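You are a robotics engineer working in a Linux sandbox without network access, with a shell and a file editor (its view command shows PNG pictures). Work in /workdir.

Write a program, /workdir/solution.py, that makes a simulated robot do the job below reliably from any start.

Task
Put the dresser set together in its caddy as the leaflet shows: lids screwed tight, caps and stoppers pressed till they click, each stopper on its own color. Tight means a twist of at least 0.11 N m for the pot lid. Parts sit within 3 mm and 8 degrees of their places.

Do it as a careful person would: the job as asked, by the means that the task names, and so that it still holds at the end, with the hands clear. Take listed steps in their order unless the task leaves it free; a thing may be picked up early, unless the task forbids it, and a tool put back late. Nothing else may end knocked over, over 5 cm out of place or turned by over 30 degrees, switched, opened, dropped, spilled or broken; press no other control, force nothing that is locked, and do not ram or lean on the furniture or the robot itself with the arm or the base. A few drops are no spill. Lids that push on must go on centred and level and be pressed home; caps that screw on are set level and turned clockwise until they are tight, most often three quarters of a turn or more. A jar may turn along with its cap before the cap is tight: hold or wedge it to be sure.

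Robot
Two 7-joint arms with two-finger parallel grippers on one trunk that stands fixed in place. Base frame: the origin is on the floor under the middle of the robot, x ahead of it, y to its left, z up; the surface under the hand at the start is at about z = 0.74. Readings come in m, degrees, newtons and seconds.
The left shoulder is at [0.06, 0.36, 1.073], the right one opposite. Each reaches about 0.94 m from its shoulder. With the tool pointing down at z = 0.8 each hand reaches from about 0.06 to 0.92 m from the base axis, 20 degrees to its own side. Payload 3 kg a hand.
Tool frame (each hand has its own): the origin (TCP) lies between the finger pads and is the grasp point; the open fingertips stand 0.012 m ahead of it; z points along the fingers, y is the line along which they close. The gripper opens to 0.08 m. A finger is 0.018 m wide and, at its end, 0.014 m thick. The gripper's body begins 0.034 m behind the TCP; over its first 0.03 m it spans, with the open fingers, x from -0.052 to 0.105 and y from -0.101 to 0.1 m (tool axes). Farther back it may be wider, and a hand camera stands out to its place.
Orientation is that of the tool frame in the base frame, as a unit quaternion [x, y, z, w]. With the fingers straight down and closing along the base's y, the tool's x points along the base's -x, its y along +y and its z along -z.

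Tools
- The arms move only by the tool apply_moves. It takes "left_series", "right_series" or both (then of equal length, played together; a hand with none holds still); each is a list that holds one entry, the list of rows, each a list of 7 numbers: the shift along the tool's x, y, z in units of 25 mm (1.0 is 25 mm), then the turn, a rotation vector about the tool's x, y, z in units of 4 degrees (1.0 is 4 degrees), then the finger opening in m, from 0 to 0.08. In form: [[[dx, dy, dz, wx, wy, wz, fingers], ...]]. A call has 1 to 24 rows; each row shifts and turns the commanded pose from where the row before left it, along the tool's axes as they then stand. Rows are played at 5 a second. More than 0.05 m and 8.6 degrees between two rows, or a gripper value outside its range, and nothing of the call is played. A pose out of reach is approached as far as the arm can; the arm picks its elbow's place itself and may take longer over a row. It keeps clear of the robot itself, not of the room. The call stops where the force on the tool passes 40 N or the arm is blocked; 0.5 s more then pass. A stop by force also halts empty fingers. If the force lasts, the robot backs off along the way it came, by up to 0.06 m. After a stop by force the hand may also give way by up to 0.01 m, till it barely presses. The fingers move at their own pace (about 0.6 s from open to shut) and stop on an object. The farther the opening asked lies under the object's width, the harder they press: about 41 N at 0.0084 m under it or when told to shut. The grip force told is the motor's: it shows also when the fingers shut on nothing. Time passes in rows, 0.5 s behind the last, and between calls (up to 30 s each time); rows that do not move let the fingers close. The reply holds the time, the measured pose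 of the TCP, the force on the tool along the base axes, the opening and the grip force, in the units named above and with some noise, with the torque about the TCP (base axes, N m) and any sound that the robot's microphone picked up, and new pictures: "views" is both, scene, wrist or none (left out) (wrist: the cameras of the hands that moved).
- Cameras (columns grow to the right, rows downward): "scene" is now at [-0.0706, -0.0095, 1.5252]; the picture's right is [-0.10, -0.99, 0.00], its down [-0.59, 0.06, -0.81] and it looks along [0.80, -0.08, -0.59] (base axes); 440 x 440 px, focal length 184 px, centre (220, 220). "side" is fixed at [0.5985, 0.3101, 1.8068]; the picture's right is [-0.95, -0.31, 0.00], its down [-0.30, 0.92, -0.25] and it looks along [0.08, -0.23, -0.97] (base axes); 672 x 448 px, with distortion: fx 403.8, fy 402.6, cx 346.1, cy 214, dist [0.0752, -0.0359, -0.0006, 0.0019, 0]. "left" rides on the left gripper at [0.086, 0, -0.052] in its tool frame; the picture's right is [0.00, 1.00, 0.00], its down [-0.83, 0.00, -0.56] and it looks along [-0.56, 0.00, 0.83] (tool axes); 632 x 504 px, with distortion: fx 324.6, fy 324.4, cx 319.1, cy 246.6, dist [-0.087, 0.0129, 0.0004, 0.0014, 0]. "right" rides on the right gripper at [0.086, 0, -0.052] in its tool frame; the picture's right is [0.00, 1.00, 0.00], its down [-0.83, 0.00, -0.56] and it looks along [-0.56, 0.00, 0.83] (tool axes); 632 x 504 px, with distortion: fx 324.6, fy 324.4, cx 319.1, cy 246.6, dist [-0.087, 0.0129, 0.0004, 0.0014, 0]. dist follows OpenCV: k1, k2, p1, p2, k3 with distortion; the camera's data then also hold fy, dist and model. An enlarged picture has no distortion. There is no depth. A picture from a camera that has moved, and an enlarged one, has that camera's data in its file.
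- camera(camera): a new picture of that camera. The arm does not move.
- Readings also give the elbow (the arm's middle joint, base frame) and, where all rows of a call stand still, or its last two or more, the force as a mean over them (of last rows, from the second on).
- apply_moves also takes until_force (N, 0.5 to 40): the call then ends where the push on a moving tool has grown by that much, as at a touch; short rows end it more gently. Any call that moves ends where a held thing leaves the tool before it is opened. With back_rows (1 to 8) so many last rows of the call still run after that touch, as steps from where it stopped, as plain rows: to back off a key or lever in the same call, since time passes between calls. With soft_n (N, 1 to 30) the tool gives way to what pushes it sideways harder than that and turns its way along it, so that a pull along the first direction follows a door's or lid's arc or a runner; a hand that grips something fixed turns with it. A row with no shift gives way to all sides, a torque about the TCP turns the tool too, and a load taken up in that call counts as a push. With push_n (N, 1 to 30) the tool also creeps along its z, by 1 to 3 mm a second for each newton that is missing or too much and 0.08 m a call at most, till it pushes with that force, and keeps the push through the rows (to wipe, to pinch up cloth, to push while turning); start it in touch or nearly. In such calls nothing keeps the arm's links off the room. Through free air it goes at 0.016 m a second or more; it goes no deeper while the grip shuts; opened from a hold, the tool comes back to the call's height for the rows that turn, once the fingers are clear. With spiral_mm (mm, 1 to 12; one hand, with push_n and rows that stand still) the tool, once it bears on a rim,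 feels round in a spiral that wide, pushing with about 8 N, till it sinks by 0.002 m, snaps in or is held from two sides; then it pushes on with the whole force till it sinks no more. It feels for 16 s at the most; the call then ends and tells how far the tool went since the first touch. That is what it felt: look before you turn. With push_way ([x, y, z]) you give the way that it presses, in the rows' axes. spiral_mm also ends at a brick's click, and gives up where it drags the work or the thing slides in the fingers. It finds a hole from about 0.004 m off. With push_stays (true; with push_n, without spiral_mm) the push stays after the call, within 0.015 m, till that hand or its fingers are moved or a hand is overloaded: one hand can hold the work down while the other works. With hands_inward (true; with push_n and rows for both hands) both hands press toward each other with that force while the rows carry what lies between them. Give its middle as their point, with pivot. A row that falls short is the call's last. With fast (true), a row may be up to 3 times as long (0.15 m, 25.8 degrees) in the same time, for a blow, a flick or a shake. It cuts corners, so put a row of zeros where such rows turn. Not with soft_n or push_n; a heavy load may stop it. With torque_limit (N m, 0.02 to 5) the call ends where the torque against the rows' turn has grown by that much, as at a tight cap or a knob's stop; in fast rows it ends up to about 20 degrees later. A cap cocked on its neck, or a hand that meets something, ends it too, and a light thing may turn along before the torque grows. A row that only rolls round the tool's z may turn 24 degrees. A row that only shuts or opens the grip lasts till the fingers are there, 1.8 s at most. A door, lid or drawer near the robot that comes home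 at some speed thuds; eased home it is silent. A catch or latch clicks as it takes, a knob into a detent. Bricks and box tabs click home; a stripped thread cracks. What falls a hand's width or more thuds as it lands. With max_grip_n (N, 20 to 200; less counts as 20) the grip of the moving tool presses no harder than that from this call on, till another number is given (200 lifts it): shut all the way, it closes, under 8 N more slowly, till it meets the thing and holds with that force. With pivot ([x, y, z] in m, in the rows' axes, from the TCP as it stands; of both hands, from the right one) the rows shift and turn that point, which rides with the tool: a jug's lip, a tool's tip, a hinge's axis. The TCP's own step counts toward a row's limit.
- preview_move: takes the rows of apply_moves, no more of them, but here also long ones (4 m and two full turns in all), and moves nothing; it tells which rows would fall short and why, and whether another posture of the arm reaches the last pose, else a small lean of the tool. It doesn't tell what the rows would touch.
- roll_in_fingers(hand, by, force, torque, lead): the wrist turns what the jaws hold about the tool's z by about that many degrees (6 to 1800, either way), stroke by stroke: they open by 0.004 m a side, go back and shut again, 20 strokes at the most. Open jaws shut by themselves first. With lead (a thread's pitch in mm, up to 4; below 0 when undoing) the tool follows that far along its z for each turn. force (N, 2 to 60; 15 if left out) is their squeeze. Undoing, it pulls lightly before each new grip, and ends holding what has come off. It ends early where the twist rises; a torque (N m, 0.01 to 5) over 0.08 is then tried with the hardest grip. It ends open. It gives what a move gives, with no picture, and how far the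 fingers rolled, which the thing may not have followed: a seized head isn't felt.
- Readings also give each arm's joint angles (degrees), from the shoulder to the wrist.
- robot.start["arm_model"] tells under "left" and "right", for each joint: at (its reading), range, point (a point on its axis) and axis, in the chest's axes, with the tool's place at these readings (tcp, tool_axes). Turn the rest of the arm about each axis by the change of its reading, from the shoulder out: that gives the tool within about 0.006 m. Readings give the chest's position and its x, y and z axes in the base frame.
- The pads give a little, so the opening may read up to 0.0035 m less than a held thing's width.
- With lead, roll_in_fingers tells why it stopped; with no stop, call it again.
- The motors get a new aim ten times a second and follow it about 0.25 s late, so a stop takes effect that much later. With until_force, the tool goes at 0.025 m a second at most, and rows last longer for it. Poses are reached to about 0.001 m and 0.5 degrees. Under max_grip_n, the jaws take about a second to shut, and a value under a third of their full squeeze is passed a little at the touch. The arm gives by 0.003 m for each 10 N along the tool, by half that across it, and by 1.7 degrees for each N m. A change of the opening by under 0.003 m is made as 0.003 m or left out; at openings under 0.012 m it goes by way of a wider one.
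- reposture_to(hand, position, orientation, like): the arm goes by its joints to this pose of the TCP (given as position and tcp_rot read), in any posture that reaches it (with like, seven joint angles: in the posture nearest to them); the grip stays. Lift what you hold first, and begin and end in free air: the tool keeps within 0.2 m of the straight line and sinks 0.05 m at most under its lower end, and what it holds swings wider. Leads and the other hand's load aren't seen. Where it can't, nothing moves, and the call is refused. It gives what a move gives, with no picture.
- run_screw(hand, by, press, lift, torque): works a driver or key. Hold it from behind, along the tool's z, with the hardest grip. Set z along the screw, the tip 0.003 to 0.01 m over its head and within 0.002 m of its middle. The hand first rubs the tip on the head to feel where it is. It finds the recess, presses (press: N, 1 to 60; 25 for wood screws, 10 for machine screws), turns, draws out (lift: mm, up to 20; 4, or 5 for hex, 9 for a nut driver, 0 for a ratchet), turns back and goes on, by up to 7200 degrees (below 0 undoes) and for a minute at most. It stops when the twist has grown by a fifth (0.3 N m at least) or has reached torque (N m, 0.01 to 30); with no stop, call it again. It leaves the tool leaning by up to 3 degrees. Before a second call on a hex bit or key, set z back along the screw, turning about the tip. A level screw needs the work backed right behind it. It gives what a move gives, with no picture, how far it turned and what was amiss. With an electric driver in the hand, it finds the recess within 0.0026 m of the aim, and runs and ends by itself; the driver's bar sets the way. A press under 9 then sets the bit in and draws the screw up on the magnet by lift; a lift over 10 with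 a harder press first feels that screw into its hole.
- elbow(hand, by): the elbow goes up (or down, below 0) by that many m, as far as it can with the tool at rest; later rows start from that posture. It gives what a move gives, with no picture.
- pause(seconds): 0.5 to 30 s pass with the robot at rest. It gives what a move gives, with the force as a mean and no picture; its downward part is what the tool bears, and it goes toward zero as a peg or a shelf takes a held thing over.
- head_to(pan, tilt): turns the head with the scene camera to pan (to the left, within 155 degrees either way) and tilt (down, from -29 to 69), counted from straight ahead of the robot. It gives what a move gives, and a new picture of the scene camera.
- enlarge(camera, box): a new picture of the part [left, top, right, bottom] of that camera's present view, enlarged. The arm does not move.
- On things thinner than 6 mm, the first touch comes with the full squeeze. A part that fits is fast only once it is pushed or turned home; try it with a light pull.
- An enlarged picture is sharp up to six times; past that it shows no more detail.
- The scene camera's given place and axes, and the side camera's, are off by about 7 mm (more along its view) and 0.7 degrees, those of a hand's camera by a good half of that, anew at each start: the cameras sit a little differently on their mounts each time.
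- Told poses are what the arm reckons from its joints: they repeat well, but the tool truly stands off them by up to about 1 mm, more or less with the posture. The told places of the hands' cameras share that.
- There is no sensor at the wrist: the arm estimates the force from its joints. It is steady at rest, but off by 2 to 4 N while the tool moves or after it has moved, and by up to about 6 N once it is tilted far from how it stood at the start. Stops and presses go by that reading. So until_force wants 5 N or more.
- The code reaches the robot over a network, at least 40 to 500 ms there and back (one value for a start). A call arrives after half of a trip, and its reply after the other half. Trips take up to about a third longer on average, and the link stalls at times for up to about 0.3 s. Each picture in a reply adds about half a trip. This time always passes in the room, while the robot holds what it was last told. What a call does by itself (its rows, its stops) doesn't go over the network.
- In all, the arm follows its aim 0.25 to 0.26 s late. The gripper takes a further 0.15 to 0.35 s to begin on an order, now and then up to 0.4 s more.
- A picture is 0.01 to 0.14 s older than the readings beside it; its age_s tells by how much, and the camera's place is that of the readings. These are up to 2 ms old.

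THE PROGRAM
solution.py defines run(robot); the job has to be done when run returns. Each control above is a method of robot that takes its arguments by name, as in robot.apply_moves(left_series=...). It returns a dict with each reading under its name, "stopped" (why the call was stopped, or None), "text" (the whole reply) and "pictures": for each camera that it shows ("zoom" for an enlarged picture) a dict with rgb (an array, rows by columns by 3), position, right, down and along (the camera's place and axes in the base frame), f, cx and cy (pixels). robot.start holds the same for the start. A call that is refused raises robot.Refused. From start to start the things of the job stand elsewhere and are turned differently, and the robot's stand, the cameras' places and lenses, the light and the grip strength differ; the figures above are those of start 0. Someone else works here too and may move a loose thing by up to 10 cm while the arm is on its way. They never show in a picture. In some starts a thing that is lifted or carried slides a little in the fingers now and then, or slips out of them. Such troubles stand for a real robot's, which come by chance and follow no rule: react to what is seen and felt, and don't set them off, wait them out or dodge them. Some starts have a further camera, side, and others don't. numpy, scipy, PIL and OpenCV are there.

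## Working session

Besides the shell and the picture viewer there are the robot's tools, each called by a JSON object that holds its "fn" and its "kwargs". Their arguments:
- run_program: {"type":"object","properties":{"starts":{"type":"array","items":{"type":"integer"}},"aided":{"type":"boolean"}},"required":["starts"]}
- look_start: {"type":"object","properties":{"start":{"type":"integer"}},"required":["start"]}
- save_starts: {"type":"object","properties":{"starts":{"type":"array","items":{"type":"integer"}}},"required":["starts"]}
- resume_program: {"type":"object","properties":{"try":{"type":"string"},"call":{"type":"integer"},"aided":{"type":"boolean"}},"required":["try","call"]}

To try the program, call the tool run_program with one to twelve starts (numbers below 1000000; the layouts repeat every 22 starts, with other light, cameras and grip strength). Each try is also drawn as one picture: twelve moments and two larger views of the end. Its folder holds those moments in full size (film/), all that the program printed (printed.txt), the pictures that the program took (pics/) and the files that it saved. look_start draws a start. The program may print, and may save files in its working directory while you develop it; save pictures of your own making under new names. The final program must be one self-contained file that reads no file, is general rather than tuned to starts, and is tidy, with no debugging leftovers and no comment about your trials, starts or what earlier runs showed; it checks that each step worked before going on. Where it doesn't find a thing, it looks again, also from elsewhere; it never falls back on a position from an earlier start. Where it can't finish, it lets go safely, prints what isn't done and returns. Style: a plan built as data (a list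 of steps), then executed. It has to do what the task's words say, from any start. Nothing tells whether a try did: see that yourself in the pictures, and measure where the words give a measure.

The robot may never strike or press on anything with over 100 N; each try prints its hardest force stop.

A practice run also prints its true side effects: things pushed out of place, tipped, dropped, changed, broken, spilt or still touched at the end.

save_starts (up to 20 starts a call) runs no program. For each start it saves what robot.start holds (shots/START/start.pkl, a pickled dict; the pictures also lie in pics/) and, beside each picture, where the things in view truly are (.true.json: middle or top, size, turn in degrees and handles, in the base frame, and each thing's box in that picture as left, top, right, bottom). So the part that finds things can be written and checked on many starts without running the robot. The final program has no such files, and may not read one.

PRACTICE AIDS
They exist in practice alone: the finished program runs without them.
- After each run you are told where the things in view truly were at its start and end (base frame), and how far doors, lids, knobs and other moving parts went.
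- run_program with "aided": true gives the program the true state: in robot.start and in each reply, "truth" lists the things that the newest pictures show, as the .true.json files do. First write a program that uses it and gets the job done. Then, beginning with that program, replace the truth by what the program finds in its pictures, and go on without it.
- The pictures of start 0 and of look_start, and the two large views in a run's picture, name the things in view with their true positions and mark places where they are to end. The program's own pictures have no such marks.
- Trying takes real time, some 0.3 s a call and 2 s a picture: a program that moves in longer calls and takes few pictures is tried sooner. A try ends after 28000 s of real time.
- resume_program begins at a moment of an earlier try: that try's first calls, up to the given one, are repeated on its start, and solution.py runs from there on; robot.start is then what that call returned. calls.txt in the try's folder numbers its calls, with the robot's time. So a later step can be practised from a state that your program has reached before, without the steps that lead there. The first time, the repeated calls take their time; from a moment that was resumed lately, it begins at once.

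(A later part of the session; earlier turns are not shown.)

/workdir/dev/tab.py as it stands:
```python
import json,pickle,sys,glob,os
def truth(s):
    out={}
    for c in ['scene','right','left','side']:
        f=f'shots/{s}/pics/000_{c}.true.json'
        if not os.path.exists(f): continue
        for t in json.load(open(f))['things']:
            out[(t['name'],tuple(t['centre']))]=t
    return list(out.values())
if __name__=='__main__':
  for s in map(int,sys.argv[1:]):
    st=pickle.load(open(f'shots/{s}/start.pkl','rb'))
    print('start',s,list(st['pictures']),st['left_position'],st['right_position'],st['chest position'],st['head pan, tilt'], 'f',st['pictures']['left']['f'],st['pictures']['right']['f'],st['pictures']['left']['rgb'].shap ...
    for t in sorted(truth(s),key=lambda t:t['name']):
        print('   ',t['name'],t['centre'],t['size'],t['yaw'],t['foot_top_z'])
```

```bash
cd /workdir && cat src/40_arms.py
```

```text
# --------------------------------------------------------------------- arms

POINTING_DOWN = np.diag([1.0, -1.0, -1.0])
HAND_BODY = Shape(Block((-24, -102, -56), (24, 102, -34), 4), Block((-32, -102, -106), (32, 102, -52), 8),
                  Block((-53, -18, -90), (-24, 18, -44)), Block((24, -12, -106), (100, 12, -66)),
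                  Block((64, -19, -76), (110, 19, -32), 4), Block((-46, -46, -290), (46, 46, -100), 30))
WRIST = Shape(Block((-57, -115, -57), (57, 115, 57), 52))


@functools.lru_cache(maxsize=None)
def fingers_at(millimetres):
    """The two fingers in the tool frame at this opening."""
    solids = []
    for side, (inner, outer, wide, back, tip) in itertools.product(
            (-1, 1), ((0, 14, 9, -8.5, 11), (7, 20, 10, -18, -8.5), (12, 27, 11, -36, -18))):
        ends = sorted((side * (millimetres / 2 + inner), side * (millimetres / 2 + outer)))
        solids.append(Block((-wide, ends[0], back), (wide, ends[1], tip)))
    return Shape(*solids)


def tool_pose(position, heading, tilt=0.0):
    """The tool pointing down with its camera toward heading, then tilted so that the camera rises."""
    return frame(position, turn("z", heading) @ turn("y", -tilt) @ POINTING_DOWN)


def camera_pose(picture):
    axes = np.transpose([picture["right"], picture["down"], picture["along"]])
    return frame(picture["position"], Rotation.from_matrix(axes).as_matrix())


class Mishap(Exception):
    """Something didn't go as expected; the step may be tried again."""


class Linkage:
    """What an arm can reach, reckoned with its elbow up in the plane through shoulder and wrist."""

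    def __init__(self, start, side):
        model = start["arm_model"][side]
        chest = frame(start["chest position"], np.transpose(start["chest axes"]))
        points, axes = carry(chest, model["point"]), unit(np.array(model["axis"]) @ chest[:3, :3].T)
        self.first = chest @ frame(model["tcp"], Rotation.from_matrix(np.transpose(model["tool_axes"])).as_matrix())
        self.shoulder, elbow, wrist = points[1], points[3], points[5]
        self.upper, self.fore = np.linalg.norm(elbow - self.shoulder), np.linalg.norm(wrist - elbow)
        self.skew = math.acos(abs(unit(wrist - elbow) @ axes[4]))
        x, y, self.ahead = -carry(inverse(self.first), wrist)
        self.aside = math.hypot(x, y)
        self.sense = np.sign(axes[6] @ self.first[:3, 2])
        self.roll_range = np.array(model["range"][6])
        self.roll_zero = model["at"][6] + self.sense * math.degrees(math.atan2(y, x))

    def posture(self, pose):
        """For a tool pose: the wrist's pose, the reach to spare (m), the wrist's bend and its roll (degrees)."""
        axis = pose[:3, 2]
        flange = pose[:3, 3] - self.ahead * axis
        forearm = outward = unit((flange - self.shoulder) * [1, 1, 0])
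        for _ in range(4):
            side = unit(forearm - (forearm @ axis) * axis)
            wrist = flange - self.aside * side
            span = np.linalg.norm(wrist - self.shoulder)
            way = (wrist - self.shoulder) / span
            dip = self.skew + math.acos(min(1, (span ** 2 + self.fore ** 2 - self.upper ** 2) / (2 * span * self.fore)))
            forearm = math.cos(dip) * way + math.sin(dip) * unit(way[2] * way - UP)
        bend = math.degrees(math.acos(np.clip(forearm @ axis, -1, 1))) * (1 if side @ outward > 0 else -1)
        roll = self.roll_zero - self.sense * math.degrees(math.atan2(side @ pose[:3, 1], side @ pose[:3, 0]))
        roll = self.roll_range.mean() + wrap(roll - self.roll_range.mean())
        housing = frame(wrist, np.transpose([side, np.cross(axis, side), axis]))
        return housing, self.upper + self.fore - span, bend, roll

    def strain(self, pose):
        """How awkward a pose is for the arm; infinite if it can't take it."""
        _, spare, bend, roll = self.posture(pose)
        stop = np.abs(roll - self.roll_range).min()
        if spare < 3 * MM or bend < 14 or stop < 10 or not self.roll_range[0] < roll < self.roll_range[1]:
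            return np.inf
        return (max(0, 35 - spare / MM) / 12) ** 2 + (max(0, 35 - bend) / 12) ** 2 + max(0, 30 - stop) / 10

    def glide(self, a, b, step):
        """Poses from a to b; the tool rolls the way round that its last joint allows."""
        swing = Rotation.align_vectors([b[:3, 2]], [a[:3, 2]])[0]
        rest = (swing.as_matrix() @ a[:3, :3]).T @ b[:3, :3]
        twist = math.degrees(math.atan2(rest[1, 0], rest[0, 0]))
        twist += 360 * round((self.sense * (self.posture(b)[3] - self.posture(a)[3]) - twist) / 360)
        count = math.ceil(max(gap_between(a, b) / step, math.hypot(math.degrees(swing.magnitude()), twist) / 8, 1))
        return [frame(a[:3, 3] + share * (b[:3, 3] - a[:3, 3]),
                      (swing ** share).as_matrix() @ a[:3, :3] @ turn("z", share * twist))
                for share in np.arange(1, count + 1) / count]


class Hand:
    """One arm with its gripper and camera."""

    def __init__(self, robot, side):
        self.robot, self.side = robot, side
        self.linkage = Linkage(robot.start, side)
        self.told_mount = inverse(self.linkage.first) @ camera_pose(robot.start["pictures"][side])
        self.mount, self.bias, self.grey = self.told_mount, np.zeros(3), None
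        self.note(robot.start)
        self.fingers = min(self.opening, 0.08)

    def note(self, reply):
        def reading(name):
            return reply[f"{self.side}_{name}"]

        self.pose = frame(reading("position") + self.bias, Rotation.from_quat(reading("tcp_rot")).as_matrix())
        self.opening, self.roll = reading("opening"), reading("joint angles")[6]
        self.force, self.torque = np.array(reading("ft_force")), np.array(reading("ft_torque"))
        self.reply = reply
        return reply

    def play(self, poses, **options):
        """Steps through the poses from where the tool stands; returns why it was stopped, if it was."""
        rows = []
        for a, b in zip([self.pose] + poses, poses):
            step = inverse(a) @ b
            spin = Rotation.from_matrix(step[:3, :3]).as_rotvec(degrees=True)
            rows.append([float(v) for v in (*step[:3, 3] / 0.025, *spin / 4, self.fingers)])
        views = options.pop("views", "none")
        while rows:
            batch, rows = rows[:24], rows[24:]
            self.note(self.robot.apply_moves(**{f"{self.side}_series": [batch]}, **options,
                                             views="none" if rows else views))
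            if self.reply["stopped"]:
                break
        return self.reply["stopped"]

    def move(self, goal, step=0.045, **options):
        return self.play(self.linkage.glide(self.pose, goal, step), **options)

    def set_fingers(self, opening):
        self.fingers = min(opening, 0.08)
        self.play([self.pose])

    def view(self):
        """What the hand's camera shows now."""
        picture = (self.reply.get("pictures") or {}).get(self.side)
        if picture is None:
            self.play([self.pose], views="wrist")
            picture = self.reply["pictures"][self.side]
        # The picture's axes are told more finely than the tool's quaternion.
        self.pose = frame(self.pose[:3, 3], (camera_pose(picture) @ inverse(self.told_mount))[:3, :3])
        view = View(picture, self.pose, self.mount, fingers_at(round(self.opening / MM)), self.grey)
        self.grey = view.grey
        return view

    def looking_at(self, point, heading, tilt, distance):
        """The tool pose from which the camera has the point a little above its picture's middle."""
        pose = tool_pose((0, 0, 0), heading, tilt)
        return shifted(pose, point - carry(pose @ self.mount, unit(np.array([0, -0.12, 1])) * distance))

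    def calibrate(self, views, poses):
        """Finds the camera's true seat on the hand, and the arm's error in height, from fits of the caddy
        in several views. Returns the caddy's pose and the error (pixels) that is left."""
        marks = grid((-135, 0, 135), (-75, 0, 75), [23]) * MM
        seen = [carry(inverse(view.pose) @ pose, marks) for view, pose in zip(views, poses)]
        guess = upright(*np.mean([pose[:2, 3] for pose in poses], 0), TABLE, yaw_of(poses[0]))
        spread = np.r_[np.diag(slack((5, 5, 5), (0.5, 0.5, 0.5))), np.diag(slack((20, 20, 2), (0, 0, 3)))]

        def unpack(x):
            step = x * spread
            return nudged(self.told_mount, step[:6], self.told_mount[:3, 3]), nudged(guess, step[6:], guess[:3, 3])

        def errors(x):
            mount, caddy = unpack(x)
            due = [carry(inverse(view.tool @ mount) @ caddy, marks) for view in views]
            return np.r_[(unit(np.array(due)) - unit(np.array(seen))).ravel() * views[0].focal[0], 0.5 * x]

        answer = least_squares(errors, np.zeros(12))
        self.mount, caddy = unpack(answer.x)
        rise = TABLE - caddy[2, 3]
        self.bias, self.pose = self.bias + rise * UP, raised(self.pose, rise)
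        return raised(caddy, rise), np.sqrt(np.mean(answer.fun[:-12] ** 2))
```

```bash
cd /workdir && cat src/50_bench.py
```

```text
# ------------------------------------------------------- what is known to be where


class Thing:
    """A thing whose pose is kept relative to what carries it: another thing, a hand or (None) the table."""

    def __init__(self, name, kind):
        self.name, self.kind, self.shape = name, kind, kind.shape
        self.base = self.local = self.last_seen = None

    @property
    def pose(self):
        return self.local if self.base is None else self.base.pose @ self.local

    def put(self, pose, base):
        self.base, self.local = base, pose if base is None else inverse(base.pose) @ pose


class Room:
    """The things as points, to tell how near a hand comes to them."""

    FAR = 0.02

    def __init__(self, things):
        clouds = [carry(thing.pose, thing.shape.skin) for thing in things]
        self.points = np.vstack([np.zeros((0, 3))] + clouds)
        self.owners = np.repeat(np.arange(len(clouds)), [len(cloud) for cloud in clouds])
        self.count = len(clouds)

    def gaps(self, bodies):
        """The least distance of the bodies (shape, pose) from each thing, and lastly from the table."""
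        gaps = np.full(self.count + 1, self.FAR)
        for shape, pose in bodies:
            local = carry(inverse(pose), self.points)
            near = ((local > shape.low - self.FAR) & (local < shape.high + self.FAR)).all(1)
            local, owners = local[near], self.owners[near]
            for solid in shape.solids:
                near = ((local > solid.low - self.FAR) & (local < solid.high + self.FAR)).all(1)
                if near.any():
                    np.minimum.at(gaps, owners[near], solid.distance(local[near]))
            gaps[-1] = min(gaps[-1], (shape.skin @ pose[2, :3]).min() + pose[2, 3] - TABLE)
        return gaps

    def hand_gaps(self, hand, tool, opening, load=None):
        bodies = [(fingers_at(round(opening / MM)), tool), (HAND_BODY, tool), (WRIST, hand.linkage.posture(tool)[0])]
        return self.gaps(bodies + ([(load.shape, tool @ load.local)] if load else []))

    def crowding(self, hand, tool, opening):
        """How cramped a tool pose is; infinite if the hand would touch something."""
        gaps = self.hand_gaps(hand, tool, opening) / MM
        return np.inf if gaps.min() < 1 else np.sum(np.maximum(8 - gaps, 0) ** 2) / 8


class Bench:
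    """The things on the table, and the two hands that look for them and move among them."""

    def __init__(self, robot):
        self.hands = [Hand(robot, "left"), Hand(robot, "right")]
        kinds = {"caddy": CADDY, "board": BOARD, "leaflet": LEAFLET}
        for side in ("left", "right"):
            kinds.update({f"{side} pot": POT, f"{side} lid": LID, f"{side} lipstick": LIPSTICK, f"{side} cap": CAP})
        for colour in BOTTLES:
            kinds.update({f"{colour} bottle": BOTTLES[colour], f"{colour} stopper": STOPPERS[colour]})
        self.things = {name: Thing(name, kind) for name, kind in kinds.items()}
        self.caddy, self.board = self.things["caddy"], self.things["board"]
        self.bare = np.zeros(CELLS.shape[:2])

    def known(self, *but):
        return [thing for thing in self.things.values() if thing.local is not None and thing not in but]

    def screens(self, *but):
        """What may hide a thing from a camera."""
        return [(thing.shape, thing.pose) for thing in self.known(*but)]

    def load(self, hand):
        return next((thing for thing in self.things.values() if thing.base is hand), None)

    def room(self, *but):
        return Room([thing for thing in self.known(*but) if thing.base not in self.hands])

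    # Moving

    def way(self, hand, goal):
        """Poses that lead up, across as low as is safely possible, and down to the goal."""
        room, load, best, widest = self.room(), self.load(hand), None, 2 * MM
        low = max(hand.pose[2, 3], goal[2, 3])
        for rise in (0, 0.012, 0.025, 0.04, 0.06, 0.08, 0.11, 0.14, 0.18):
            ends = [raised(pose, max(0, min(low, 0.98) + rise - pose[2, 3])) for pose in (hand.pose, goal)]
            gap = np.inf
            for pose in [ends[0]] + hand.linkage.glide(*ends, 0.02):
                gap = min(gap, room.hand_gaps(hand, pose, hand.fingers, load).min())
                if gap < widest:
                    break
            else:
                best, widest = ends, gap
            if widest > 12 * MM:
                break
        if best is None:
            raise Mishap("no free way for the hand")
        stops = [hand.pose, *best, goal]
        legs = [(a, b) for a, b in zip(stops, stops[1:]) if not np.allclose(a, b, atol=1e-5)]
        return [pose for a, b in legs for pose in hand.linkage.glide(a, b, 0.03 if load else 0.045)]

    def go(self, hand, goal, views="none"):
        for _ in range(2):
            stopped = hand.play(self.way(hand, goal) + [goal], views=views)
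            self.check_load(hand)
            if stopped:
                raise Mishap(f"the {hand.side} hand was stopped: {stopped}")
            if gap_between(hand.pose, goal) < 4 * MM and angle_between(hand.pose, goal) < 2:
                return
        raise Mishap(f"the {hand.side} hand didn't get to its place")

    def park(self, hand):
        rest = tool_pose(hand.linkage.shoulder * [1, 1.4, 1] + [0.34, 0, -0.07], 180)
        if offset_between(hand.pose, rest) > 0.03:
            self.go(hand, rest)

    def look_from(self, hand, goal, opening=None):
        """Takes the hand to the goal, the other one being out of its way, and returns its camera's view."""
        for other in self.hands:
            if other is not hand:
                self.park(other)
        hand.fingers = hand.fingers if opening is None else opening
        self.go(hand, goal, "wrist")
        return hand.view()

    def check_load(self, hand):
        load = self.load(hand)
        if load and (hand.opening < 6 * MM or "left the tool" in (hand.reply["stopped"] or "")):
            self.lose(load)
            raise Mishap(f"the {load.name} slipped out of the fingers")

    def lose(self, thing):
        thing.last_seen, thing.base, thing.local = carry(thing.pose, thing.shape.middle), None, None

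    # Looking

    def viewpoints(self, hand, point, distance, count):
        """Tool poses from which the camera sees the point: the handiest, and others as unlike as can be."""
        room, options = self.room(), []
        inward = unit((hand.linkage.shoulder - point) * [1, 1, 0])
        for heading, tilt, short in itertools.product(range(0, 360, 30), (0, 18, -15), (0, 0.2, 0.4)):
            pose = hand.looking_at(point + inward * short * distance, heading, tilt, distance)
            cost = hand.linkage.strain(pose) + 4 * short + abs(tilt) / 30
            if cost < 4 and room.hand_gaps(hand, pose, 0.08).min() >= Room.FAR:
                options.append((cost, pose))
        chosen = []
        while options and len(chosen) < count:
            def appeal(option):
                cost, pose = option
                unlike = [angle_between(pose, other) + 1.5 * math.degrees(np.linalg.norm(pose[:3, 2] - other[:3, 2]))
                          for other in chosen]
                return min(unlike, default=-angle_between(pose, hand.pose) / 3) - 15 * cost

            chosen.append(max(options, key=appeal)[1])
        return chosen

    def overviews(self):
        """Views from high up over the table, more and more of it."""
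        left, right = self.hands
        for hand, x, y, heading, tilt in ((right, 0.76, -0.2, 180, 12), (left, 0.76, 0.2, 180, 12),
                                          (right, 0.85, -0.35, 150, 0), (left, 0.85, 0.35, 210, 0),
                                          (right, 0.68, -0.05, 230, 10), (left, 0.68, 0.05, 130, 10),
                                          (right, 0.65, -0.45, 180, 15), (left, 0.65, 0.45, 180, 15)):
            yield hand, self.look_from(hand, hand.looking_at(np.array([x, y, TABLE]), heading, tilt, 0.44), 0.08)

    def calibrate(self, hand):
        """Looks at the caddy from round about, to learn how the camera sits on the hand."""
        views, poses = [], []
        goals = self.viewpoints(hand, carry(self.caddy.pose, CADDY.shape.middle), 0.27, 5)
        for goal in sorted(goals, key=lambda pose: -hand.linkage.posture(pose)[3]):
            view = self.look_from(hand, goal, 0.08)
            fit = fit_resting(view, CADDY, self.caddy.pose, self.screens(self.caddy), 22 * MM, 3, lift=6)
            fit = refine(view, CADDY, fit.pose, slack((5, 5, 5), (0.6, 0.6, 0.6)), self.screens(self.caddy), 3.0)
            if fit.good:
                views, poses = views + [view], poses + [fit.pose]
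        if len(views) >= 4:
            pose, error = hand.calibrate(views, poses)
            if error < 1.0:
                self.caddy.put(pose, None)
                return True
        return False

    def find_caddy(self):
        for _, view in self.overviews():
            fits = find(view, CADDY, upright(0, 0, TABLE), view.on_plane([view.centre], TABLE)[0], 0.4, lift=6)
            if fits:
                self.caddy.put(upright(*fits[0].pose[:2, 3], TABLE, yaw_of(fits[0].pose)), None)
                return view
        raise Mishap("the caddy is nowhere to be seen")

    def take_stock(self, view):
        """Enters the things on the table that this view shows and that aren't known yet."""
        middle = view.on_plane([view.centre], TABLE)[0]
        for kind in (BOARD, *BOTTLES.values(), POT, LID):
            missing = [thing for thing in self.things.values() if thing.kind is kind and thing.local is None]
            for fit in find(view, kind, upright(0, 0, TABLE), middle, 0.4, self.screens()) if missing else ():
                if missing and fit.edges > 0.6 and self.is_free(kind.shape, fit.pose):
                    missing.pop(0).put(fit.pose, None)
        if self.board.local is not None and self.things["left cap"].local is None:
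            self.stock_board(view)

    def is_free(self, shape, pose, *but):
        """Whether a thing could be at this pose without being inside another or behind the leaflet."""
        leaflet = self.things["leaflet"]
        if leaflet.local is not None:
            across, behind, _ = carry(inverse(leaflet.pose), carry(pose, shape.middle))
            if behind > 0 and abs(across) < 0.3:
                return False
        return self.room(*but).gaps([(shape, pose)])[:-1].min(initial=1) > -2 * MM

    def stock_board(self, view):
        """Turns the board the way round in which the small parts' colours fit their places."""
        def colours(board):
            return sum(paint_at(view, self.things[name].kind, board @ frame(np.multiply(place, MM)), ())[0]
                       for name, place in BOARD_PLACES.items())

        self.board.put(max(self.board.pose, spun(self.board.pose, 180), key=colours), None)
        for name, place in BOARD_PLACES.items():
            self.things[name].put(self.board.pose @ frame(np.multiply(place, MM)), self.board)

    def survey(self):
        """Calibrates both cameras and finds every thing."""
        for hand in reversed(self.hands):
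            for attempt in range(3):
                if attempt or self.caddy.local is None:
                    self.find_caddy()
                    self.place_leaflet()
                if self.calibrate(hand):
                    break
            else:
                raise Mishap(f"the {hand.side} camera couldn't be calibrated")
        for count, (_, view) in enumerate(self.overviews()):
            self.take_stock(view)
            self.bare = np.maximum(self.bare, bare_table(view, self.caddy.pose))
            if count and len(self.known()) == len(self.things):
                break

    def place_leaflet(self):
        hand = self.hands[1]
        for heading in (180, 205, 155):
            view = self.look_from(hand, hand.looking_at(self.caddy.pose[:3, 3] + [0.12, 0, 0], heading, -12, 0.46))
            pose = find_leaflet([view], self.caddy.pose)
            if pose is not None:
                return self.things["leaflet"].put(pose, None)

    def follow(self, view, thing, reach=5 * MM):
        """Measures a resting thing anew near where it was; returns whether it is there."""
        large = thing in (self.caddy, self.board)
        guess = raised(thing.pose, TABLE - thing.pose[2, 3]) if large else thing.pose
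        fit = fit_resting(view, thing.kind, guess, self.screens(thing), reach, 1.5 if large else 5, 0.5 * large)
        if fit.good:
            thing.put(fit.pose, thing.base)
        return fit.good

    def confirm(self, view, thing):
        """Measures the thing, and before that what it stands on."""
        if thing.base is not None:
            self.confirm(view, thing.base)
        if not self.follow(view, thing):
            raise Mishap(f"the {thing.name} isn't where it was")

    def inspect(self, hand, view):
        """Measures how the hand holds its load."""
        load = self.load(hand)
        fit = fit_held(view, load.kind, view.tool, load.local)
        if not fit.good:
            raise Mishap(f"the {load.name} isn't seen between the fingers")
        load.put(fit.pose, hand)
```

```bash
cd /workdir && cat src/60_grasps.py src/70_handling.py dev/hooks.py dev/x1.py dev/build.py
```

```text
# ----------------------------------------------------------- choosing grasps

SPARE_OPENING = 8 * MM
RELAY_COST = 4.0


@dataclass(frozen=True)
class Grasp:
    """tool: the tool's pose in the thing's frame; width: the thing's width between the pads."""
    tool: np.ndarray
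    width: float
    cost: float


@dataclass(frozen=True)
class Route:
    """One hand takes a thing with a grasp and brings it to the pose `goal`."""
    cost: float
    hand: Hand = None
    grasp: Grasp = None
    goal: np.ndarray = None


@functools.cache
def grasps(kind):
    """All ways of taking a thing from above with a level closing line."""
    skin, found = np.vstack([solid.skin(2 * MM) for solid in kind.shape.solids]), []
    leans = ((0, 0), (14, 0), (-14, 0), (26, 0), (35, 0), (44, 0), (35, 5), (44, 5))
    for (rank, height), (tilt, short) in itertools.product(enumerate(kind.grips), leans):
        on_body = height * MM < kind.shape.solids[0].high[2] + 3 * MM
        for heading in range(0, 360, 90 if kind.period and on_body else 15):
            tool = tool_pose(turn("z", heading) @ (-short, 0, height) * MM, heading, tilt)
            points = carry(inverse(tool), skin)
            width = 2 * np.abs(points[(np.abs(points[:, 0]) < 9 * MM) & (points[:, 2] < 11 * MM), 1]).max()
            if HAND_BODY.distance(points).min() > 2 * MM:
                found.append(Grasp(tool, width, (abs(tilt) / 16) ** 1.3 + 0.6 * short + (0.7 * rank if on_body else 3)))
    return found


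def likenesses(kind, pose, free=False):
    """The pose in all the turns that look the same, or in any turn if that is free."""
    return [spun(pose, a) for a in range(0, 360, 15 if free or not kind.period else kind.period)]


def best_route(room, hands, options, start, goals):
    """The handiest way to take a thing at the pose `start` and hold it at one of the poses `goals`."""
    memory = {}

    def recall(what, hand, tool, *more):
        key = what, hand, (np.round(tool, 4) + 0.0).tobytes(), more
        if key not in memory:
            memory[key] = what(hand, tool, *more)
        return memory[key]

    def posture(hand, tool):
        return hand.linkage.strain(tool), hand.linkage.posture(tool)[3]

    candidates = []
    for hand, grasp in itertools.product(hands, options):
        strain, roll = recall(posture, hand, start @ grasp.tool)
        for goal in goals if strain < np.inf else ():
            end_strain, end_roll = recall(posture, hand, goal @ grasp.tool)
            turning = (abs(roll - hand.roll) + abs(end_roll - roll)) / 250
            candidates.append(Route(grasp.cost + strain + end_strain + turning, hand, grasp, goal))
    best = Route(np.inf)
    for route in sorted(candidates, key=lambda each: each.cost):
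        if route.cost >= best.cost:
            break
        cost = route.cost + sum(recall(room.crowding, route.hand, pose @ route.grasp.tool,
                                       round(route.grasp.width + SPARE_OPENING, 3)) for pose in (start, route.goal))
        if cost < best.cost:
            best = Route(cost, route.hand, route.grasp, route.goal)
    return best


def free_spots(bench, thing, reaches, count):
    """Places on the bare table for the thing, roomy and near enough to each of reaches: (point, distance)."""
    radius = np.linalg.norm(thing.shape.high[:2])
    points = CELLS[bench.bare > radius]
    cost = np.maximum(radius + 0.015 - bench.bare[bench.bare > radius], 0) / 0.01
    for other in bench.known(thing):
        gap = other.shape.distance(carry(inverse(other.pose), points + 0.012 * UP)) - radius
        cost += np.where(gap < 0.012, np.inf, (np.maximum(0.045 - gap, 0) / 0.015) ** 2)
    for point, distance in reaches:
        cost += np.maximum(np.linalg.norm((points - point)[:, :2], axis=1) - distance, 0) / 0.04
    spots = []
    while len(spots) < count and cost.min(initial=np.inf) < np.inf:
        spots.append(points[cost.argmin()])
        cost[np.linalg.norm(points - spots[-1], axis=1) < 0.05] = np.inf
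    return spots


def plan_route(bench, thing, target):
    """The next leg of the thing's way to the target, and whether it is the last: where no hand
    reaches both ends well, the thing is set down on the table between them."""
    room, options, goals = bench.room(thing), grasps(thing.kind), likenesses(thing.kind, target)
    direct = best_route(room, bench.hands, options, thing.pose, goals)
    best, least = direct, direct.cost
    if direct.cost > RELAY_COST + 2:
        nearest = [min(bench.hands, key=lambda hand: offset_between(frame(hand.linkage.shoulder), pose))
                   for pose in (thing.pose, target)]
        reaches = [(hand.linkage.shoulder, 0.72) for hand in nearest] + [(thing.pose[:3, 3], 0.1)]
        for spot in free_spots(bench, thing, reaches, 5):
            first = best_route(room, bench.hands, options, thing.pose, likenesses(thing.kind, frame(spot), True))
            if first.hand is not None:
                second = best_route(room, bench.hands, options, first.goal, goals)
                cost = first.cost + min(second.cost, 100) + RELAY_COST
                if cost < least:
                    best, least = first, cost
    if best.hand is None:
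        raise Mishap(f"no hand can take the {thing.name}")
    return best, best is direct
# ----------------------------------------------------------------- handling


class Handler:
    """Takes things, carries them and sets them down."""

    def __init__(self, bench):
        self.bench = bench

    def take(self, thing, route):
        """Looks at the thing from just above it and grips it."""
        bench, hand, grasp = self.bench, route.hand, route.grasp
        view = bench.look_from(hand, raised(thing.pose @ grasp.tool, 0.07), grasp.width + SPARE_OPENING)
        bench.confirm(view, thing)
        goal = thing.pose @ grasp.tool
        hand.move(raised(goal, 0.045))
        if hand.move(goal, step=0.005, until_force=8):
            raise Mishap(f"the fingers met something on their way to the {thing.name}")
        hand.set_fingers(0.0)
        if not grasp.width - 5 * MM < hand.opening < grasp.width + 2 * MM:
            raise Mishap(f"the fingers didn't close on the {thing.name}")
        thing.put(thing.pose, hand)
        thing.local[1, 3] = 0

    def hover(self, thing, goal, base, depth):
        """Brings a held thing to just over its place, and lines the two up by sight."""
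        bench, hand = self.bench, thing.base
        place = goal if base is None else inverse(base.pose) @ goal

        def target():
            return place if base is None else base.pose @ place

        def measure(view):
            bench.inspect(hand, view)
            if base is not None:
                bench.confirm(view, base)

        measure(bench.look_from(hand, raised(target(), depth + 0.025) @ inverse(thing.local)))
        for _ in range(5):
            hand.move(raised(target(), depth + 0.005) @ inverse(thing.local), step=0.005)
            bench.check_load(hand)
            measure(hand.view())
            if offset_between(thing.pose, target()) < (2 if base is None else 0.45) * MM:
                break
        return target()

    def lower(self, thing, target):
        """Lowers a held thing till it touches; returns how far above the target it is then."""
        hand = thing.base
        hand.move(raised(target, -3 * MM) @ inverse(thing.local), step=0.002, until_force=6)
        return thing.pose[2, 3] - target[2, 3]

    def release(self, thing, pose, base):
        hand = thing.base
        hand.set_fingers(hand.opening + SPARE_OPENING)
        thing.put(pose, base)
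        hand.move(raised(hand.pose, 0.06), step=0.015)

    def bring(self, thing, base, place, depth):
        """Carries the thing, by way of the table if need be, and lowers it onto its place on base."""
        for _ in range(3):
            route, last = plan_route(self.bench, thing, base.pose @ place)
            self.take(thing, route)
            target = self.hover(thing, route.goal, base if last else None, depth if last else 0)
            short = self.lower(thing, target)
            if last:
                return target, short
            self.release(thing, target, None)

# ======================= development hooks =======================
import pickle as _pk, time as _time
np.set_printoptions(suppress=True,precision=2,linewidth=200)
_LOG=open('log.txt','w',buffering=1); say=print
def log(*a): say(*a,file=_LOG)
_N={'view':0,'call':0}
def _desc(p): return f"({p[0,3]*1e3:.1f},{p[1,3]*1e3:.1f},{p[2,3]*1e3:.1f}|{yaw_of(p):.1f},{lean_of(p):.1f})"
_view=Hand.view
def _v(self):
    v=_view(self); _N['view']+=1; v.n=_N['view']
    pic=dict(self.reply['pictures'][self.side]); cv2.imwrite(f"v{v.n:03d}.png",pic.pop('rgb')[:,:,::-1])
    b=_N.get('bench')
    state={n:(t.pose, getattr(t.base,'name',None) or getattr(t.base,'side',None)) for n,t in b.things.items() if t.local is not None} if b else None
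    _pk.dump(dict(pic=pic,tool=v.tool,mount=self.mount,opening=self.opening,grey=v.grey,side=self.side,truth=self.reply.get('truth'),state=state),open(f"v{v.n:03d}.pkl",'wb'))
    log(f"    view {v.n} {self.side} call {_N['call']} t={self.reply['time']} tool {_desc(self.pose)}")
    return v
Hand.view=_v
_note=Hand.note
def _n(self,reply):
    r=_note(self,reply); _N['call']+= 'arm_model' not in reply
    ex=[l for l in reply['text'].split('\n') if l and not l.startswith(('time','left_','right_','chest','head pan','stops so far','pictures','It is shown')) and 'joints allow' not in l] if 'arm_model' not in reply else []
    if ex or _N.get('verbose'): log(f"    [{_N['call']}] t={reply['time']} {self.side} {_desc(self.pose)} F{self.force} T{self.torque*10}e-1 g{self.opening*1e3:.1f}/{reply[self.side+'_grasp_force']} j7 {self.roll}",[e.replace("the force on the tool changed by as much as was asked; the commanded pose now lies on the row's line, as far along as the tool got","UF")[:330] for e in ex])
    return r
Hand.note=_n
_binit=Bench.__init__
def _bi(self,robot):
    _binit(self,robot); _N['bench']=self
Bench.__init__=_bi
_cal=Hand.calibrate
def _c(self,views,poses):
    r=_cal(self,views,poses); d=inverse(self.told_mount)@self.mount
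    log('  calibrated',self.side,len(views),'views; mount',(self.mount-self.told_mount)[:3,3]*1e3,np.degrees(rotation_between(self.told_mount,self.mount)),'bias',self.bias[2]*1e3,'err',round(r[1],2),'caddy',_desc(r[0]))
    return r
Hand.calibrate=_c
_mi=Mishap.__init__
def _m(self,*a):
    log('  MISHAP',f"[{_N['call']}]",*a); _mi(self,*a)
Mishap.__init__=_m
def _dump(b):
    for n,t in b.things.items(): log('   ',n,_desc(t.pose) if t.local is not None else None)

_follow=Bench.follow
def _f(self,view,thing,*a,**k):
    p=thing.pose; r=_follow(self,view,thing,*a,**k); f=_N.get('fit')
    log(f"      follow {thing.name} {r} d={(thing.pose-p)[:3,3]*1e3} -> {_desc(thing.pose)} seen {f.seen:.2f} edges {f.edges:.2f} paint {f.paint:.2f}"); return r
Bench.follow=_f
_fr=fit_resting
def fit_resting(*a,**k):
    _N['fit']=_fr(*a,**k); return _N['fit']
_fh=fit_held
def fit_held(view,kind,tool,grip,*a,**k):
    f=_fh(view,kind,tool,grip,*a,**k); g=inverse(tool)@f.pose
    log(f"      held d={(carry(g,kind.shape.middle)-carry(grip,kind.shape.middle))*1e3} rot={np.degrees(rotation_between(grip,g))} -> {_desc(f.pose)} seen {f.seen:.2f} edges {f.edges:.2f} paint {f.paint:.2f}"); return f
_pr=plan_route
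def plan_route(bench,thing,target):
    r,last=_pr(bench,thing,target)
    log(f"  ROUTE {thing.name} {r.hand.side} cost {r.cost:.1f} h {r.grasp.tool[2,3]*1e3:.0f} w {r.grasp.width*1e3:.1f} pick {_desc(thing.pose@r.grasp.tool)} place {_desc(r.goal@r.grasp.tool)} last {last}"); return r,last
def run(robot):
    b=Bench(robot); H=Handler(b); T=b.things
    b.survey(); _dump(b); _N['verbose']=True
    def still(h,n=2,**k): h.play([h.pose]*n,**k)
    def seat(name,base,place,depth):
        log('=====',name); t=T[name]
        tg,short=H.bring(t,T[base],frame(np.multiply(place,MM)),depth*MM); h=t.base
        log('  LOWERED short',round(short*1e3,2),'xy',(t.pose-tg)[:2,3]*1e3); still(h,3)
        return t,h,tg
    def free(t,h,tg,base):
        z=t.pose[2,3]; H.release(t,raised(tg,z-tg[2,3]),T[base]); v=h.view()
        f=refine(v,t.kind,t.pose,slack((.5,.5,3),(0,0,2)),b.screens(t),8.); log('  AFTER',_desc(inverse(T[base].pose)@f.pose),round(f.edges,2))
    try:
        t,h,tg=seat('left pot','caddy',(-92,-36,8),15); free(t,h,tg,'caddy')
        t.local[2,3]=round(t.local[2,3],4)
        t,h,tg=seat('left lid','left pot',(0,0,29),11); free(t,h,tg,'left pot')
        r=best_route(b.room(t),b.hands,[g for g in grasps(LID) if g.cost==0],t.pose,[t.pose]); H.take(t,r); h=r.hand
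        log('--- screwing by rows')
        still(h,5,push_n=5)
        for k in range(10):
            if abs(h.roll+h.linkage.sense*48+45)>150: break
            p=h.pose; 
            if h.play([p@frame((0,0,0),turn('z',a)) for a in (12,24,36,48,48,48)],push_n=5,torque_limit=0.2): break
        log('--- roll')
        h.note(robot.roll_in_fingers(hand=h.side,by=720,force=30,torque=0.2,lead=3))
        h.fingers=h.opening; still(h,2); z=t.pose[2,3]; free(t,h,raised(tg,0),'left pot')
        t,h,tg=seat('pink bottle','caddy',(-85,33,8),15); free(t,h,tg,'caddy')
        t,h,tg=seat('pink stopper','pink bottle',(0,0,58),13)
        for n in (10,15,20,25,30):
            still(h,8,push_n=n,push_way=[float(x) for x in -h.pose[2,:3]])
            if 'snap' in h.reply['text'] or 'click' in h.reply['text']: break
        still(h,3); h.move(raised(h.pose,.002)); still(h,3); b.inspect(h,h.view()); free(t,h,tg,'pink bottle')
        t,h,tg=seat('left lipstick','caddy',(-22,-36,8),15); free(t,h,tg,'caddy')
        t,h,tg=seat('left cap','left lipstick',(0,0,26),33)
        still(h,10,push_n=30,push_way=[float(x) for x in -h.pose[2,:3]])
        still(h,3); h.move(raised(h.pose,.002)); still(h,3); b.inspect(h,h.view()); free(t,h,tg,'left lipstick')
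    except Mishap: pass
import glob,sys
parts=[open(f).read().strip('\n') for f in sorted(glob.glob('/workdir/src/*.py'))]
text='\n\n\n'.join(parts)+'\n'
for f in sys.argv[1:]: text+='\n'+open(f).read()
open('/workdir/solution.py','w').write(text); compile(text,'s','exec'); print(len(text.split('\n')),'lines')
```

View /workdir/start0/pics/000_scene.png

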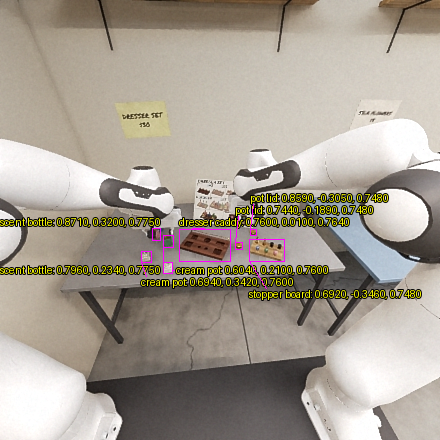

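```bash
cd /workdir && ls view runs runs/009* pics | head -120; cat dev/lib.py dev/t_plan.py dev/mont.py; cat runs/009_start6/log.txt | cut -c1-260 | head -70
```

```text
pics:

runs:
003_start0
004_start0
005_start0
006_start0
007_start1
007_start6
008_start6
009_start6

runs/009_start6:
calls.txt
film
film.png
log.txt
pics
printed.txt
solution.py
v001.pkl
v001.png
v002.pkl
v002.png
v003.pkl
v003.png
v004.pkl
v004.png
v005.pkl
v005.png
v006.pkl
v006.png
v007.pkl
v007.png
v008.pkl
v008.png
v009.pkl
v009.png
v010.pkl
v010.png
v011.pkl
v011.png
v012.pkl
v012.png
v013.pkl
v013.png
v014.pkl
v014.png
v015.pkl
v015.png
v016.pkl
v016.png
v017.pkl
v017.png
v018.pkl
v018.png
v019.pkl
v019.png
v020.pkl
v020.png
v021.pkl
v021.png
v022.pkl
v022.png
v023.pkl
v023.png
v024.pkl
v024.png
v025.pkl
v025.png
v026.pkl
v026.png
v027.pkl
v027.png
v028.pkl
v028.png
v029.pkl
v029.png

view:
a.png
b.png
bare.png
l1.png
l2.png
l3.png
plan0.png
plan12.png
import pickle, glob, sys, time, os, json
for f in sorted(glob.glob('/workdir/src/*.py')): exec(compile(open(f).read(),f,'exec'))
np.set_printoptions(suppress=True,precision=2,linewidth=200)
def loadview(run,n):
    d=pickle.load(open(f'/workdir/runs/{run}/v{n:03d}.pkl','rb')); pic=dict(d['pic'],rgb=cv2.imread(f'/workdir/runs/{run}/v{n:03d}.png')[:,:,::-1].copy())
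    v=View(pic,d['tool'],d['mount'],fingers_at(round(d['opening']/MM)),d['grey']); v.d=d; return v
def desc(p): return f"({p[0,3]*1e3:.1f},{p[1,3]*1e3:.1f},{p[2,3]*1e3:.1f}|{yaw_of(p):.1f},{lean_of(p):.1f})"
def fdesc(f): return f"{desc(f.pose)} seen {f.seen:.2f} edges {f.edges:.2f} paint {f.paint:.2f}"
def overlay(v,items,zoom=4,size=300,others=(),at=None):
    c=v.pixels(carry(items[0][1],items[0][0].middle) if at is None else at); o=c-size/2/zoom
    M=np.array([[zoom,0,-o[0]*zoom],[0,zoom,-o[1]*zoom]]); im=cv2.warpAffine(v.rgb[:,:,::-1],M,(size,size),flags=cv2.INTER_CUBIC)
    for sh,P in items:
        ol=Outline(v,sh,P,others)
        if not len(ol): continue
        off,w=ol.matches(1.8)
        for p,a,b in zip(ol.pixels,off,w):
            q=(p-o)*zoom; cv2.circle(im,(int(round(q[0])),int(round(q[1]))),1,(0,255,0) if abs(a)<1 and b>.1 else (0,0,255),-1)
    return im
def sheet(ims,cols,out='/workdir/view/a.png'):
    ims=ims+[ims[0]*0]*(-len(ims)%cols); cv2.imwrite(out,np.vstack([np.hstack(ims[i:i+cols]) for i in range(0,len(ims),cols)]))
exec(open('/workdir/dev/lib.py').read())
sys.path.insert(0,'dev')
from tab import truth
def tname(t):
    k={'cream pot':'pot','dresser caddy':'caddy','lipstick cap':'cap','open lipstick':'lipstick','pot lid':'lid','stopper board':'board','bottle stopper':'stopper'}.get(t['name'])
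    return k or {0.038:'pink bottle',0.042:'blue bottle',0.05:'green bottle'}.get(t['size'][0])
class R: pass
def make(s):
    r=R(); r.start=pickle.load(open(f'shots/{s}/start.pkl','rb')); b=Bench(r)
    T=truth(s)+(truth(s+22) if s<18 else [])
    P={}
    for t in T: P.setdefault(tname(t),{})[tuple(np.round(t['centre'][:2],2))]=upright(*t['centre'][:2],TABLE,t['yaw'])
    for k,v in P.items():
        L=sorted(v.values(),key=lambda p:-p[1,3])
        if k in b.things: b.things[k].put(L[0],None)
        if k in('pot','lid'):
            b.things['left '+k].put(L[0],None); b.things['right '+k].put(L[-1],None)
    if b.board.local is None:
        L=sorted(P['stopper'].values(),key=lambda p:-p[1,3]); b.board.put(L[0]@frame((.05,.03,0)),None)
    for n,p in BOARD_PLACES.items(): b.things[n].put(b.board.pose@frame(np.multiply(p,MM)),b.board)
    for h in b.hands:
        v=h.view()
        if abs(h.pose[1,3])<.45: b.bare=np.maximum(b.bare,bare_table(v,b.caddy.pose))
    lf=find_leaflet([h.view() for h in b.hands if abs(h.pose[1,3])<.45],b.caddy.pose)
    if lf is not None: b.things['leaflet'].put(lf,None)
    return b
SEQ=[(f'{s} pot','caddy',(*POCKETS[f'{s} pot'][:2],11)) for s in('left','right')]+[(f'{s} lid',f'{s} pot',(0,0,31)) for s in('left','right')]+[(f'{c} bottle','caddy',(*POCKETS[c][:2],11)) for c in('green','blue','pink')]+[(f'{c} stopper',f'{c} bottle',(0,0,60)) for c in('green','blue','pink')]+[(f'{s} lipstick','caddy',(*POCKETS[f'{s} lipstick'][:2],11)) for s in('left','right')]+[(f'{s} cap',f'{s} lipstick',(0,0,28)) for s in('left','right')]
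if __name__=='__main__':
  ims=[]
  for s in map(int,sys.argv[1:]):
    b=make(s); t0=time.time(); out=[]
    im=cv2.cvtColor(np.clip(b.bare*5000,0,200).astype(np.uint8),cv2.COLOR_GRAY2BGR)
    for t in b.known():
        q=carry(t.pose,t.shape.skin); q=q[q[:,2]<.82]; ij=np.round((q[:,:2]-CELLS[0,0,:2])/CELL).astype(int); ij=ij[((ij>=0)&(ij<(150,300))).all(1)]; im[ij[:,0],ij[:,1]]=(0,140,255)
    for n,base,pl in SEQ:
        t=b.things[n]; txt=''
        if t.local is None: out.append(n+' unknown'); continue
        tg=b.things[base].pose@frame(np.multiply(pl,MM))
        for leg in range(4):
            try: r,last=plan_route(b,t,tg)
            except Mishap as e: txt+=' FAIL'; break
            tl=180-lean_of(r.grasp.tool); sp=min(r.hand.linkage.posture(p@r.grasp.tool)[1] for p in(t.pose,r.goal))
            gp=min(b.room(t).hand_gaps(r.hand,p@r.grasp.tool,r.grasp.width+SPARE_OPENING).min() for p in(t.pose,r.goal))
            txt+=f" {r.hand.side[0].upper()}{tl:.0f}{'n' if r.grasp.tool[2,3]>.06 else ''}={r.cost:.0f}"+(f"s{sp*1e3:.0f}" if sp<.015 else '')+(f"g{gp*1e3:.0f}" if gp<.003 else '')
            t.put(r.goal,None); r.hand.roll=r.hand.linkage.posture(r.goal@r.grasp.tool)[3]
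            if last: break
            ij=np.round((r.goal[:2,3]-CELLS[0,0,:2])/CELL).astype(int); cv2.circle(im,(int(ij[1]),int(ij[0])),3,(0,0,255),-1)
        t.put(r.goal if 'FAIL' not in txt else tg,b.things[base]); out.append(n[0]+n.split()[1][:3]+txt)
    print(s,f'{time.time()-t0:.0f}s','|'.join(out)); im=im[::-1,::-1].copy(); cv2.putText(im,str(s),(3,14),0,.5,(0,255,0)); ims.append(im)
  sheet(ims,4,f'view/plan{sys.argv[1]}.png')
import sys,cv2,numpy as np
def mont(files,out,cols=3,scale=1.0):
    ims=[cv2.imread(f) for f in files]
    ims=[cv2.resize(i,None,fx=scale,fy=scale,interpolation=cv2.INTER_AREA if scale<1 else cv2.INTER_CUBIC) for i in ims]
    h=max(i.shape[0] for i in ims); w=max(i.shape[1] for i in ims)
    rows=(len(ims)+cols-1)//cols
    M=np.zeros((rows*h,cols*w,3),np.uint8)
    for k,(i,f) in enumerate(zip(ims,files)):
        r,c=divmod(k,cols); M[r*h:r*h+i.shape[0],c*w:c*w+i.shape[1]]=i
        cv2.putText(M,'/'.join(f.split('/')[-3:])[-34:],(c*w+3,r*h+14),0,0.45,(0,255,255),1)
    cv2.imwrite(out,M)
if __name__=='__main__':
    mont(sys.argv[4:],sys.argv[1],int(sys.argv[2]),float(sys.argv[3]))
    view 1 right call 2 t=4.7 tool (716.8,-199.8,1096.2|180.0,168.1)
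    view 2 right call 3 t=7.0 tool (663.7,-32.7,1062.6|-180.0,168.2)
    view 3 right call 4 t=11.0 tool (741.5,-54.7,956.9|90.0,162.1)
    view 4 right call 5 t=14.6 tool (703.0,-32.1,954.6|-179.9,179.8)
    view 5 right call 6 t=19.1 tool (730.6,-12.9,955.4|-59.9,162.0)
    view 6 right call 7 t=21.6 tool (740.6,-117.9,937.4|-90.0,165.3)
    view 7 right call 8 t=25.2 tool (719.9,-32.6,958.4|-0.0,161.6)
  calibrated right 5 views; mount [-0.22 -0.88  5.1 ] [ 0.26  0.26 -0.08] bias -0.04154257877575507 err 0.12 caddy (737.4,-34.2,740.0|-65.0,0.0)
    view 8 left call 11 t=35.8 tool (737.2,-12.3,954.2|-90.3,161.9)
    view 9 left call 12 t=39.4 tool (701.1,-34.5,953.6|-179.7,179.7)
    view 10 left call 13 t=43.9 tool (678.1,-26.7,954.9|59.9,162.0)
    view 11 left call 14 t=46.3 tool (737.7,49.8,937.5|89.8,164.7)
    view 12 left call 15 t=50.0 tool (714.7,-33.9,954.9|-0.1,162.2)
  calibrated left 5 views; mount [-1.81 -1.72 -1.66] [ 0.26 -0.4  -0.35] bias 0.587705230321256 err 0.08 caddy (737.2,-34.6,740.0|-64.7,0.0)
    view 13 right call 18 t=59.5 tool (718.9,-196.8,1102.2|-179.9,167.8)
    view 14 left call 20 t=67.8 tool (713.0,200.4,1091.7|179.8,167.9)
    view 15 right call 22 t=74.6 tool (753.4,-291.1,1084.1|149.9,179.6)
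    view 16 left call 24 t=81.1 tool (745.3,292.6,1074.0|-149.6,179.7)
    view 17 right call 26 t=87.9 tool (642.6,-87.3,1098.1|-129.5,169.7)
    caddy (737.2,-34.6,740.0|-64.7,0.0)
    board (640.7,-339.3,740.0|-66.6,0.0)
    leaflet (945.2,-20.3,740.0|-91.0,29.0)
    left pot (665.9,374.1,740.0|12.4,0.0)
    left lid (869.3,-259.6,740.0|0.0,0.0)
    left lipstick (642.1,-266.8,744.0|-66.6,0.0)
    left cap (677.0,-347.6,744.0|-66.6,0.0)
    right pot (584.3,183.0,740.0|-13.3,0.0)
    right lid (812.0,-351.8,740.0|0.0,0.0)
    right lipstick (659.5,-307.2,744.0|-66.6,0.0)
    right cap (694.4,-388.0,744.0|-66.6,0.0)
    green bottle (838.8,189.3,740.0|53.6,0.0)
    green stopper (613.2,-351.2,745.0|-66.6,0.0)
    pink bottle (755.2,232.1,740.0|-20.7,0.0)
    pink stopper (633.0,-397.1,745.0|-66.6,0.0)
    blue bottle (758.4,296.0,740.0|0.0,0.0)
    blue stopper (593.3,-305.3,745.0|-66.6,0.0)
===== left pot
  ROUTE left pot left cost 5.1 h 28 w 44.0 pick (665.9,374.1,768.0|102.4,180.0) place (665.3,33.2,776.0|115.3,180.0) last True
    [27] t=91.8 right (397.4,-503.6,1002.0|179.9,179.7) F[0.5 0.  0.7] T[1.5 0.4 0.8]e-1 g80.0/0.0 j7 -35.6 []
    [28] t=95.4 left (666.4,374.7,838.4|102.6,179.8) F[ 0.6  0.3 -0.3] T[-0.3  1.   2. ]e-1 g52.0/0.0 j7 -63.3 []
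    view 18 left call 28 t=95.4 tool (666.4,374.7,838.4|102.6,179.8)
      follow left pot True d=[0.28 0.45 0.  ] -> (666.2,374.5,740.0|14.0,0.0) seen 1.00 edges 0.93 paint 0.31
    [29] t=96.4 left (666.1,374.1,813.5|103.6,179.7) F[-0.1 -1.   1.2] T[ 0.1 -1.1  0.1]e-1 g52.0/0.2 j7 -60.7 []
    [30] t=99.0 left (666.2,374.4,767.9|104.2,179.8) F[0.7 1.5 0.7] T[-2.2  0.7 -0.4]e-1 g52.0/0.0 j7 -59.0 []
    [31] t=100.5 left (666.4,374.4,768.1|104.2,179.8) F[0.8 1.6 0.8] T[-2.   0.5 -0.4]e-1 g43.7/25.2 j7 -59.0 []
    [32] t=104.2 left (665.2,33.1,815.3|115.7,179.7) F[-0.7  1.3 -1.1] T[-2.5 -0.3  1.6]e-1 g43.7/25.2 j7 -21.3 []
    view 19 left call 32 t=104.2 tool (665.2,33.1,815.3|115.7,179.7)
      held d=[ 0.02  0.17 -0.13] rot=[ 0.09  0.47 -0.13] -> (665.3,33.6,787.3|25.6,0.6) seen 0.87 edges 0.93 paint 0.06
      follow caddy True d=[0.86 0.74 0.03] -> (738.0,-33.8,740.0|-64.4,0.0) seen 0.60 edges 0.98 paint 0.55
    [33] t=105.8 left (665.6,32.8,795.8|115.7,179.5) F[ 1.2  0.1 -1.1] T[-1.6  1.7 -2.2]e-1 g43.7/24.9 j7 -21.2 []
    [34] t=106.6 left (665.7,32.9,796.0|115.7,179.5) F[ 1.3  0.1 -1.1] T[-1.6  1.7 -2.1]e-1 g43.7/24.7 j7 -21.2 []
    view 20 left call 34 t=106.6 tool (665.7,32.9,796.0|115.7,179.5)
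      held d=[-0.08  0.01  0.02] rot=[-0.01 -0.07 -0.08] -> (665.8,33.0,768.0|25.7,0.1) seen 0.87 edges 0.94 paint 0.01
      follow caddy True d=[-0.19 -0.57 -0.12] -> (737.8,-34.4,739.9|-64.7,0.0) seen 0.63 edges 0.95 paint 0.41
    [35] t=110.1 left (666.6,32.8,776.2|115.3,179.2) F[0.6 1.  0.9] T[-0.1  1.3  2.1]e-1 g43.7/24.6 j7 -21.8 ['stopped in row 12 (left hand): UF']
  LOWERED short 0.29 xy [ 0.51 -0.63]
    [36] t=111.3 left (666.6,32.8,776.2|115.3,179.3) F[0.8 0.7 0.9] T[-0.2  1.2  2. ]e-1 g43.7/24.7 j7 -21.8 []
    [37] t=112.8 left (666.5,32.8,776.2|115.3,179.3) F[1.  0.7 0.9] T[-0.4  1.3  2. ]e-1 g51.7/0.0 j7 -21.8 []
    [38] t=114.4 left (665.6,33.4,836.1|115.3,179.3) F[ 1.7  1.2 -0.2] T[-2.1  2.1 -0.1]e-1 g51.7/0.1 j7 -23.0 []
    [39] t=115.2 left (665.7,33.2,835.9|115.3,179.3) F[ 1.6  1.  -0.2] T[-1.9  2.1 -0.1]e-1 g51.7/0.0 j7 -23.0 []
    view 21 left call 39 t=115.2 tool (665.7,33.2,835.9|115.3,179.3)
  AFTER (-91.4,-35.9,7.9|90.0,0.0) 0.93
===== left lid
  ROUTE left lid right cost 3.7 h 18 w 42.9 pick (869.3,-259.6,758.0|-165.0,166.0) place (666.0,33.4,795.2|-64.7,166.0) last True
    [40] t=120.5 left (401.5,504.8,1002.7|180.0,179.8) F[ 1.3  0.  -0.1] T[-0.7  1.6  1.4]e-1 g51.7/0.1 j7 -26.6 []
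    [41] t=124.7 right (869.3,-259.1,827.4|-165.1,166.1) F[-0.5  0.8  0. ] T[0.2 0.3 0.9]e-1 g51.0/0.0 j7 4.1 []
    view 22 right call 41 t=124.7 tool (869.3,-259.1,827.4|-165.1,166.1)
      follow left lid True d=[0.25 0.67 0.  ] -> (869.5,-258.9,740.0|0.0,0.0) seen 1.00 edges 0.92 paint 0.86
    [42] t=125.6 right (869.6,-259.2,803.8|-165.1,166.1) F[ 0.1 -0.2  1.3] T[0.5 0.8 0.9]e-1 g51.0/0.1 j7 3.9 []
    [43] t=128.2 right (869.7,-258.9,757.7|-164.9,165.8) F[0.2 0.1 1.3] T[1.6 0.7 1.7]e-1 g51.0/0.1 j7 3.8 []
```

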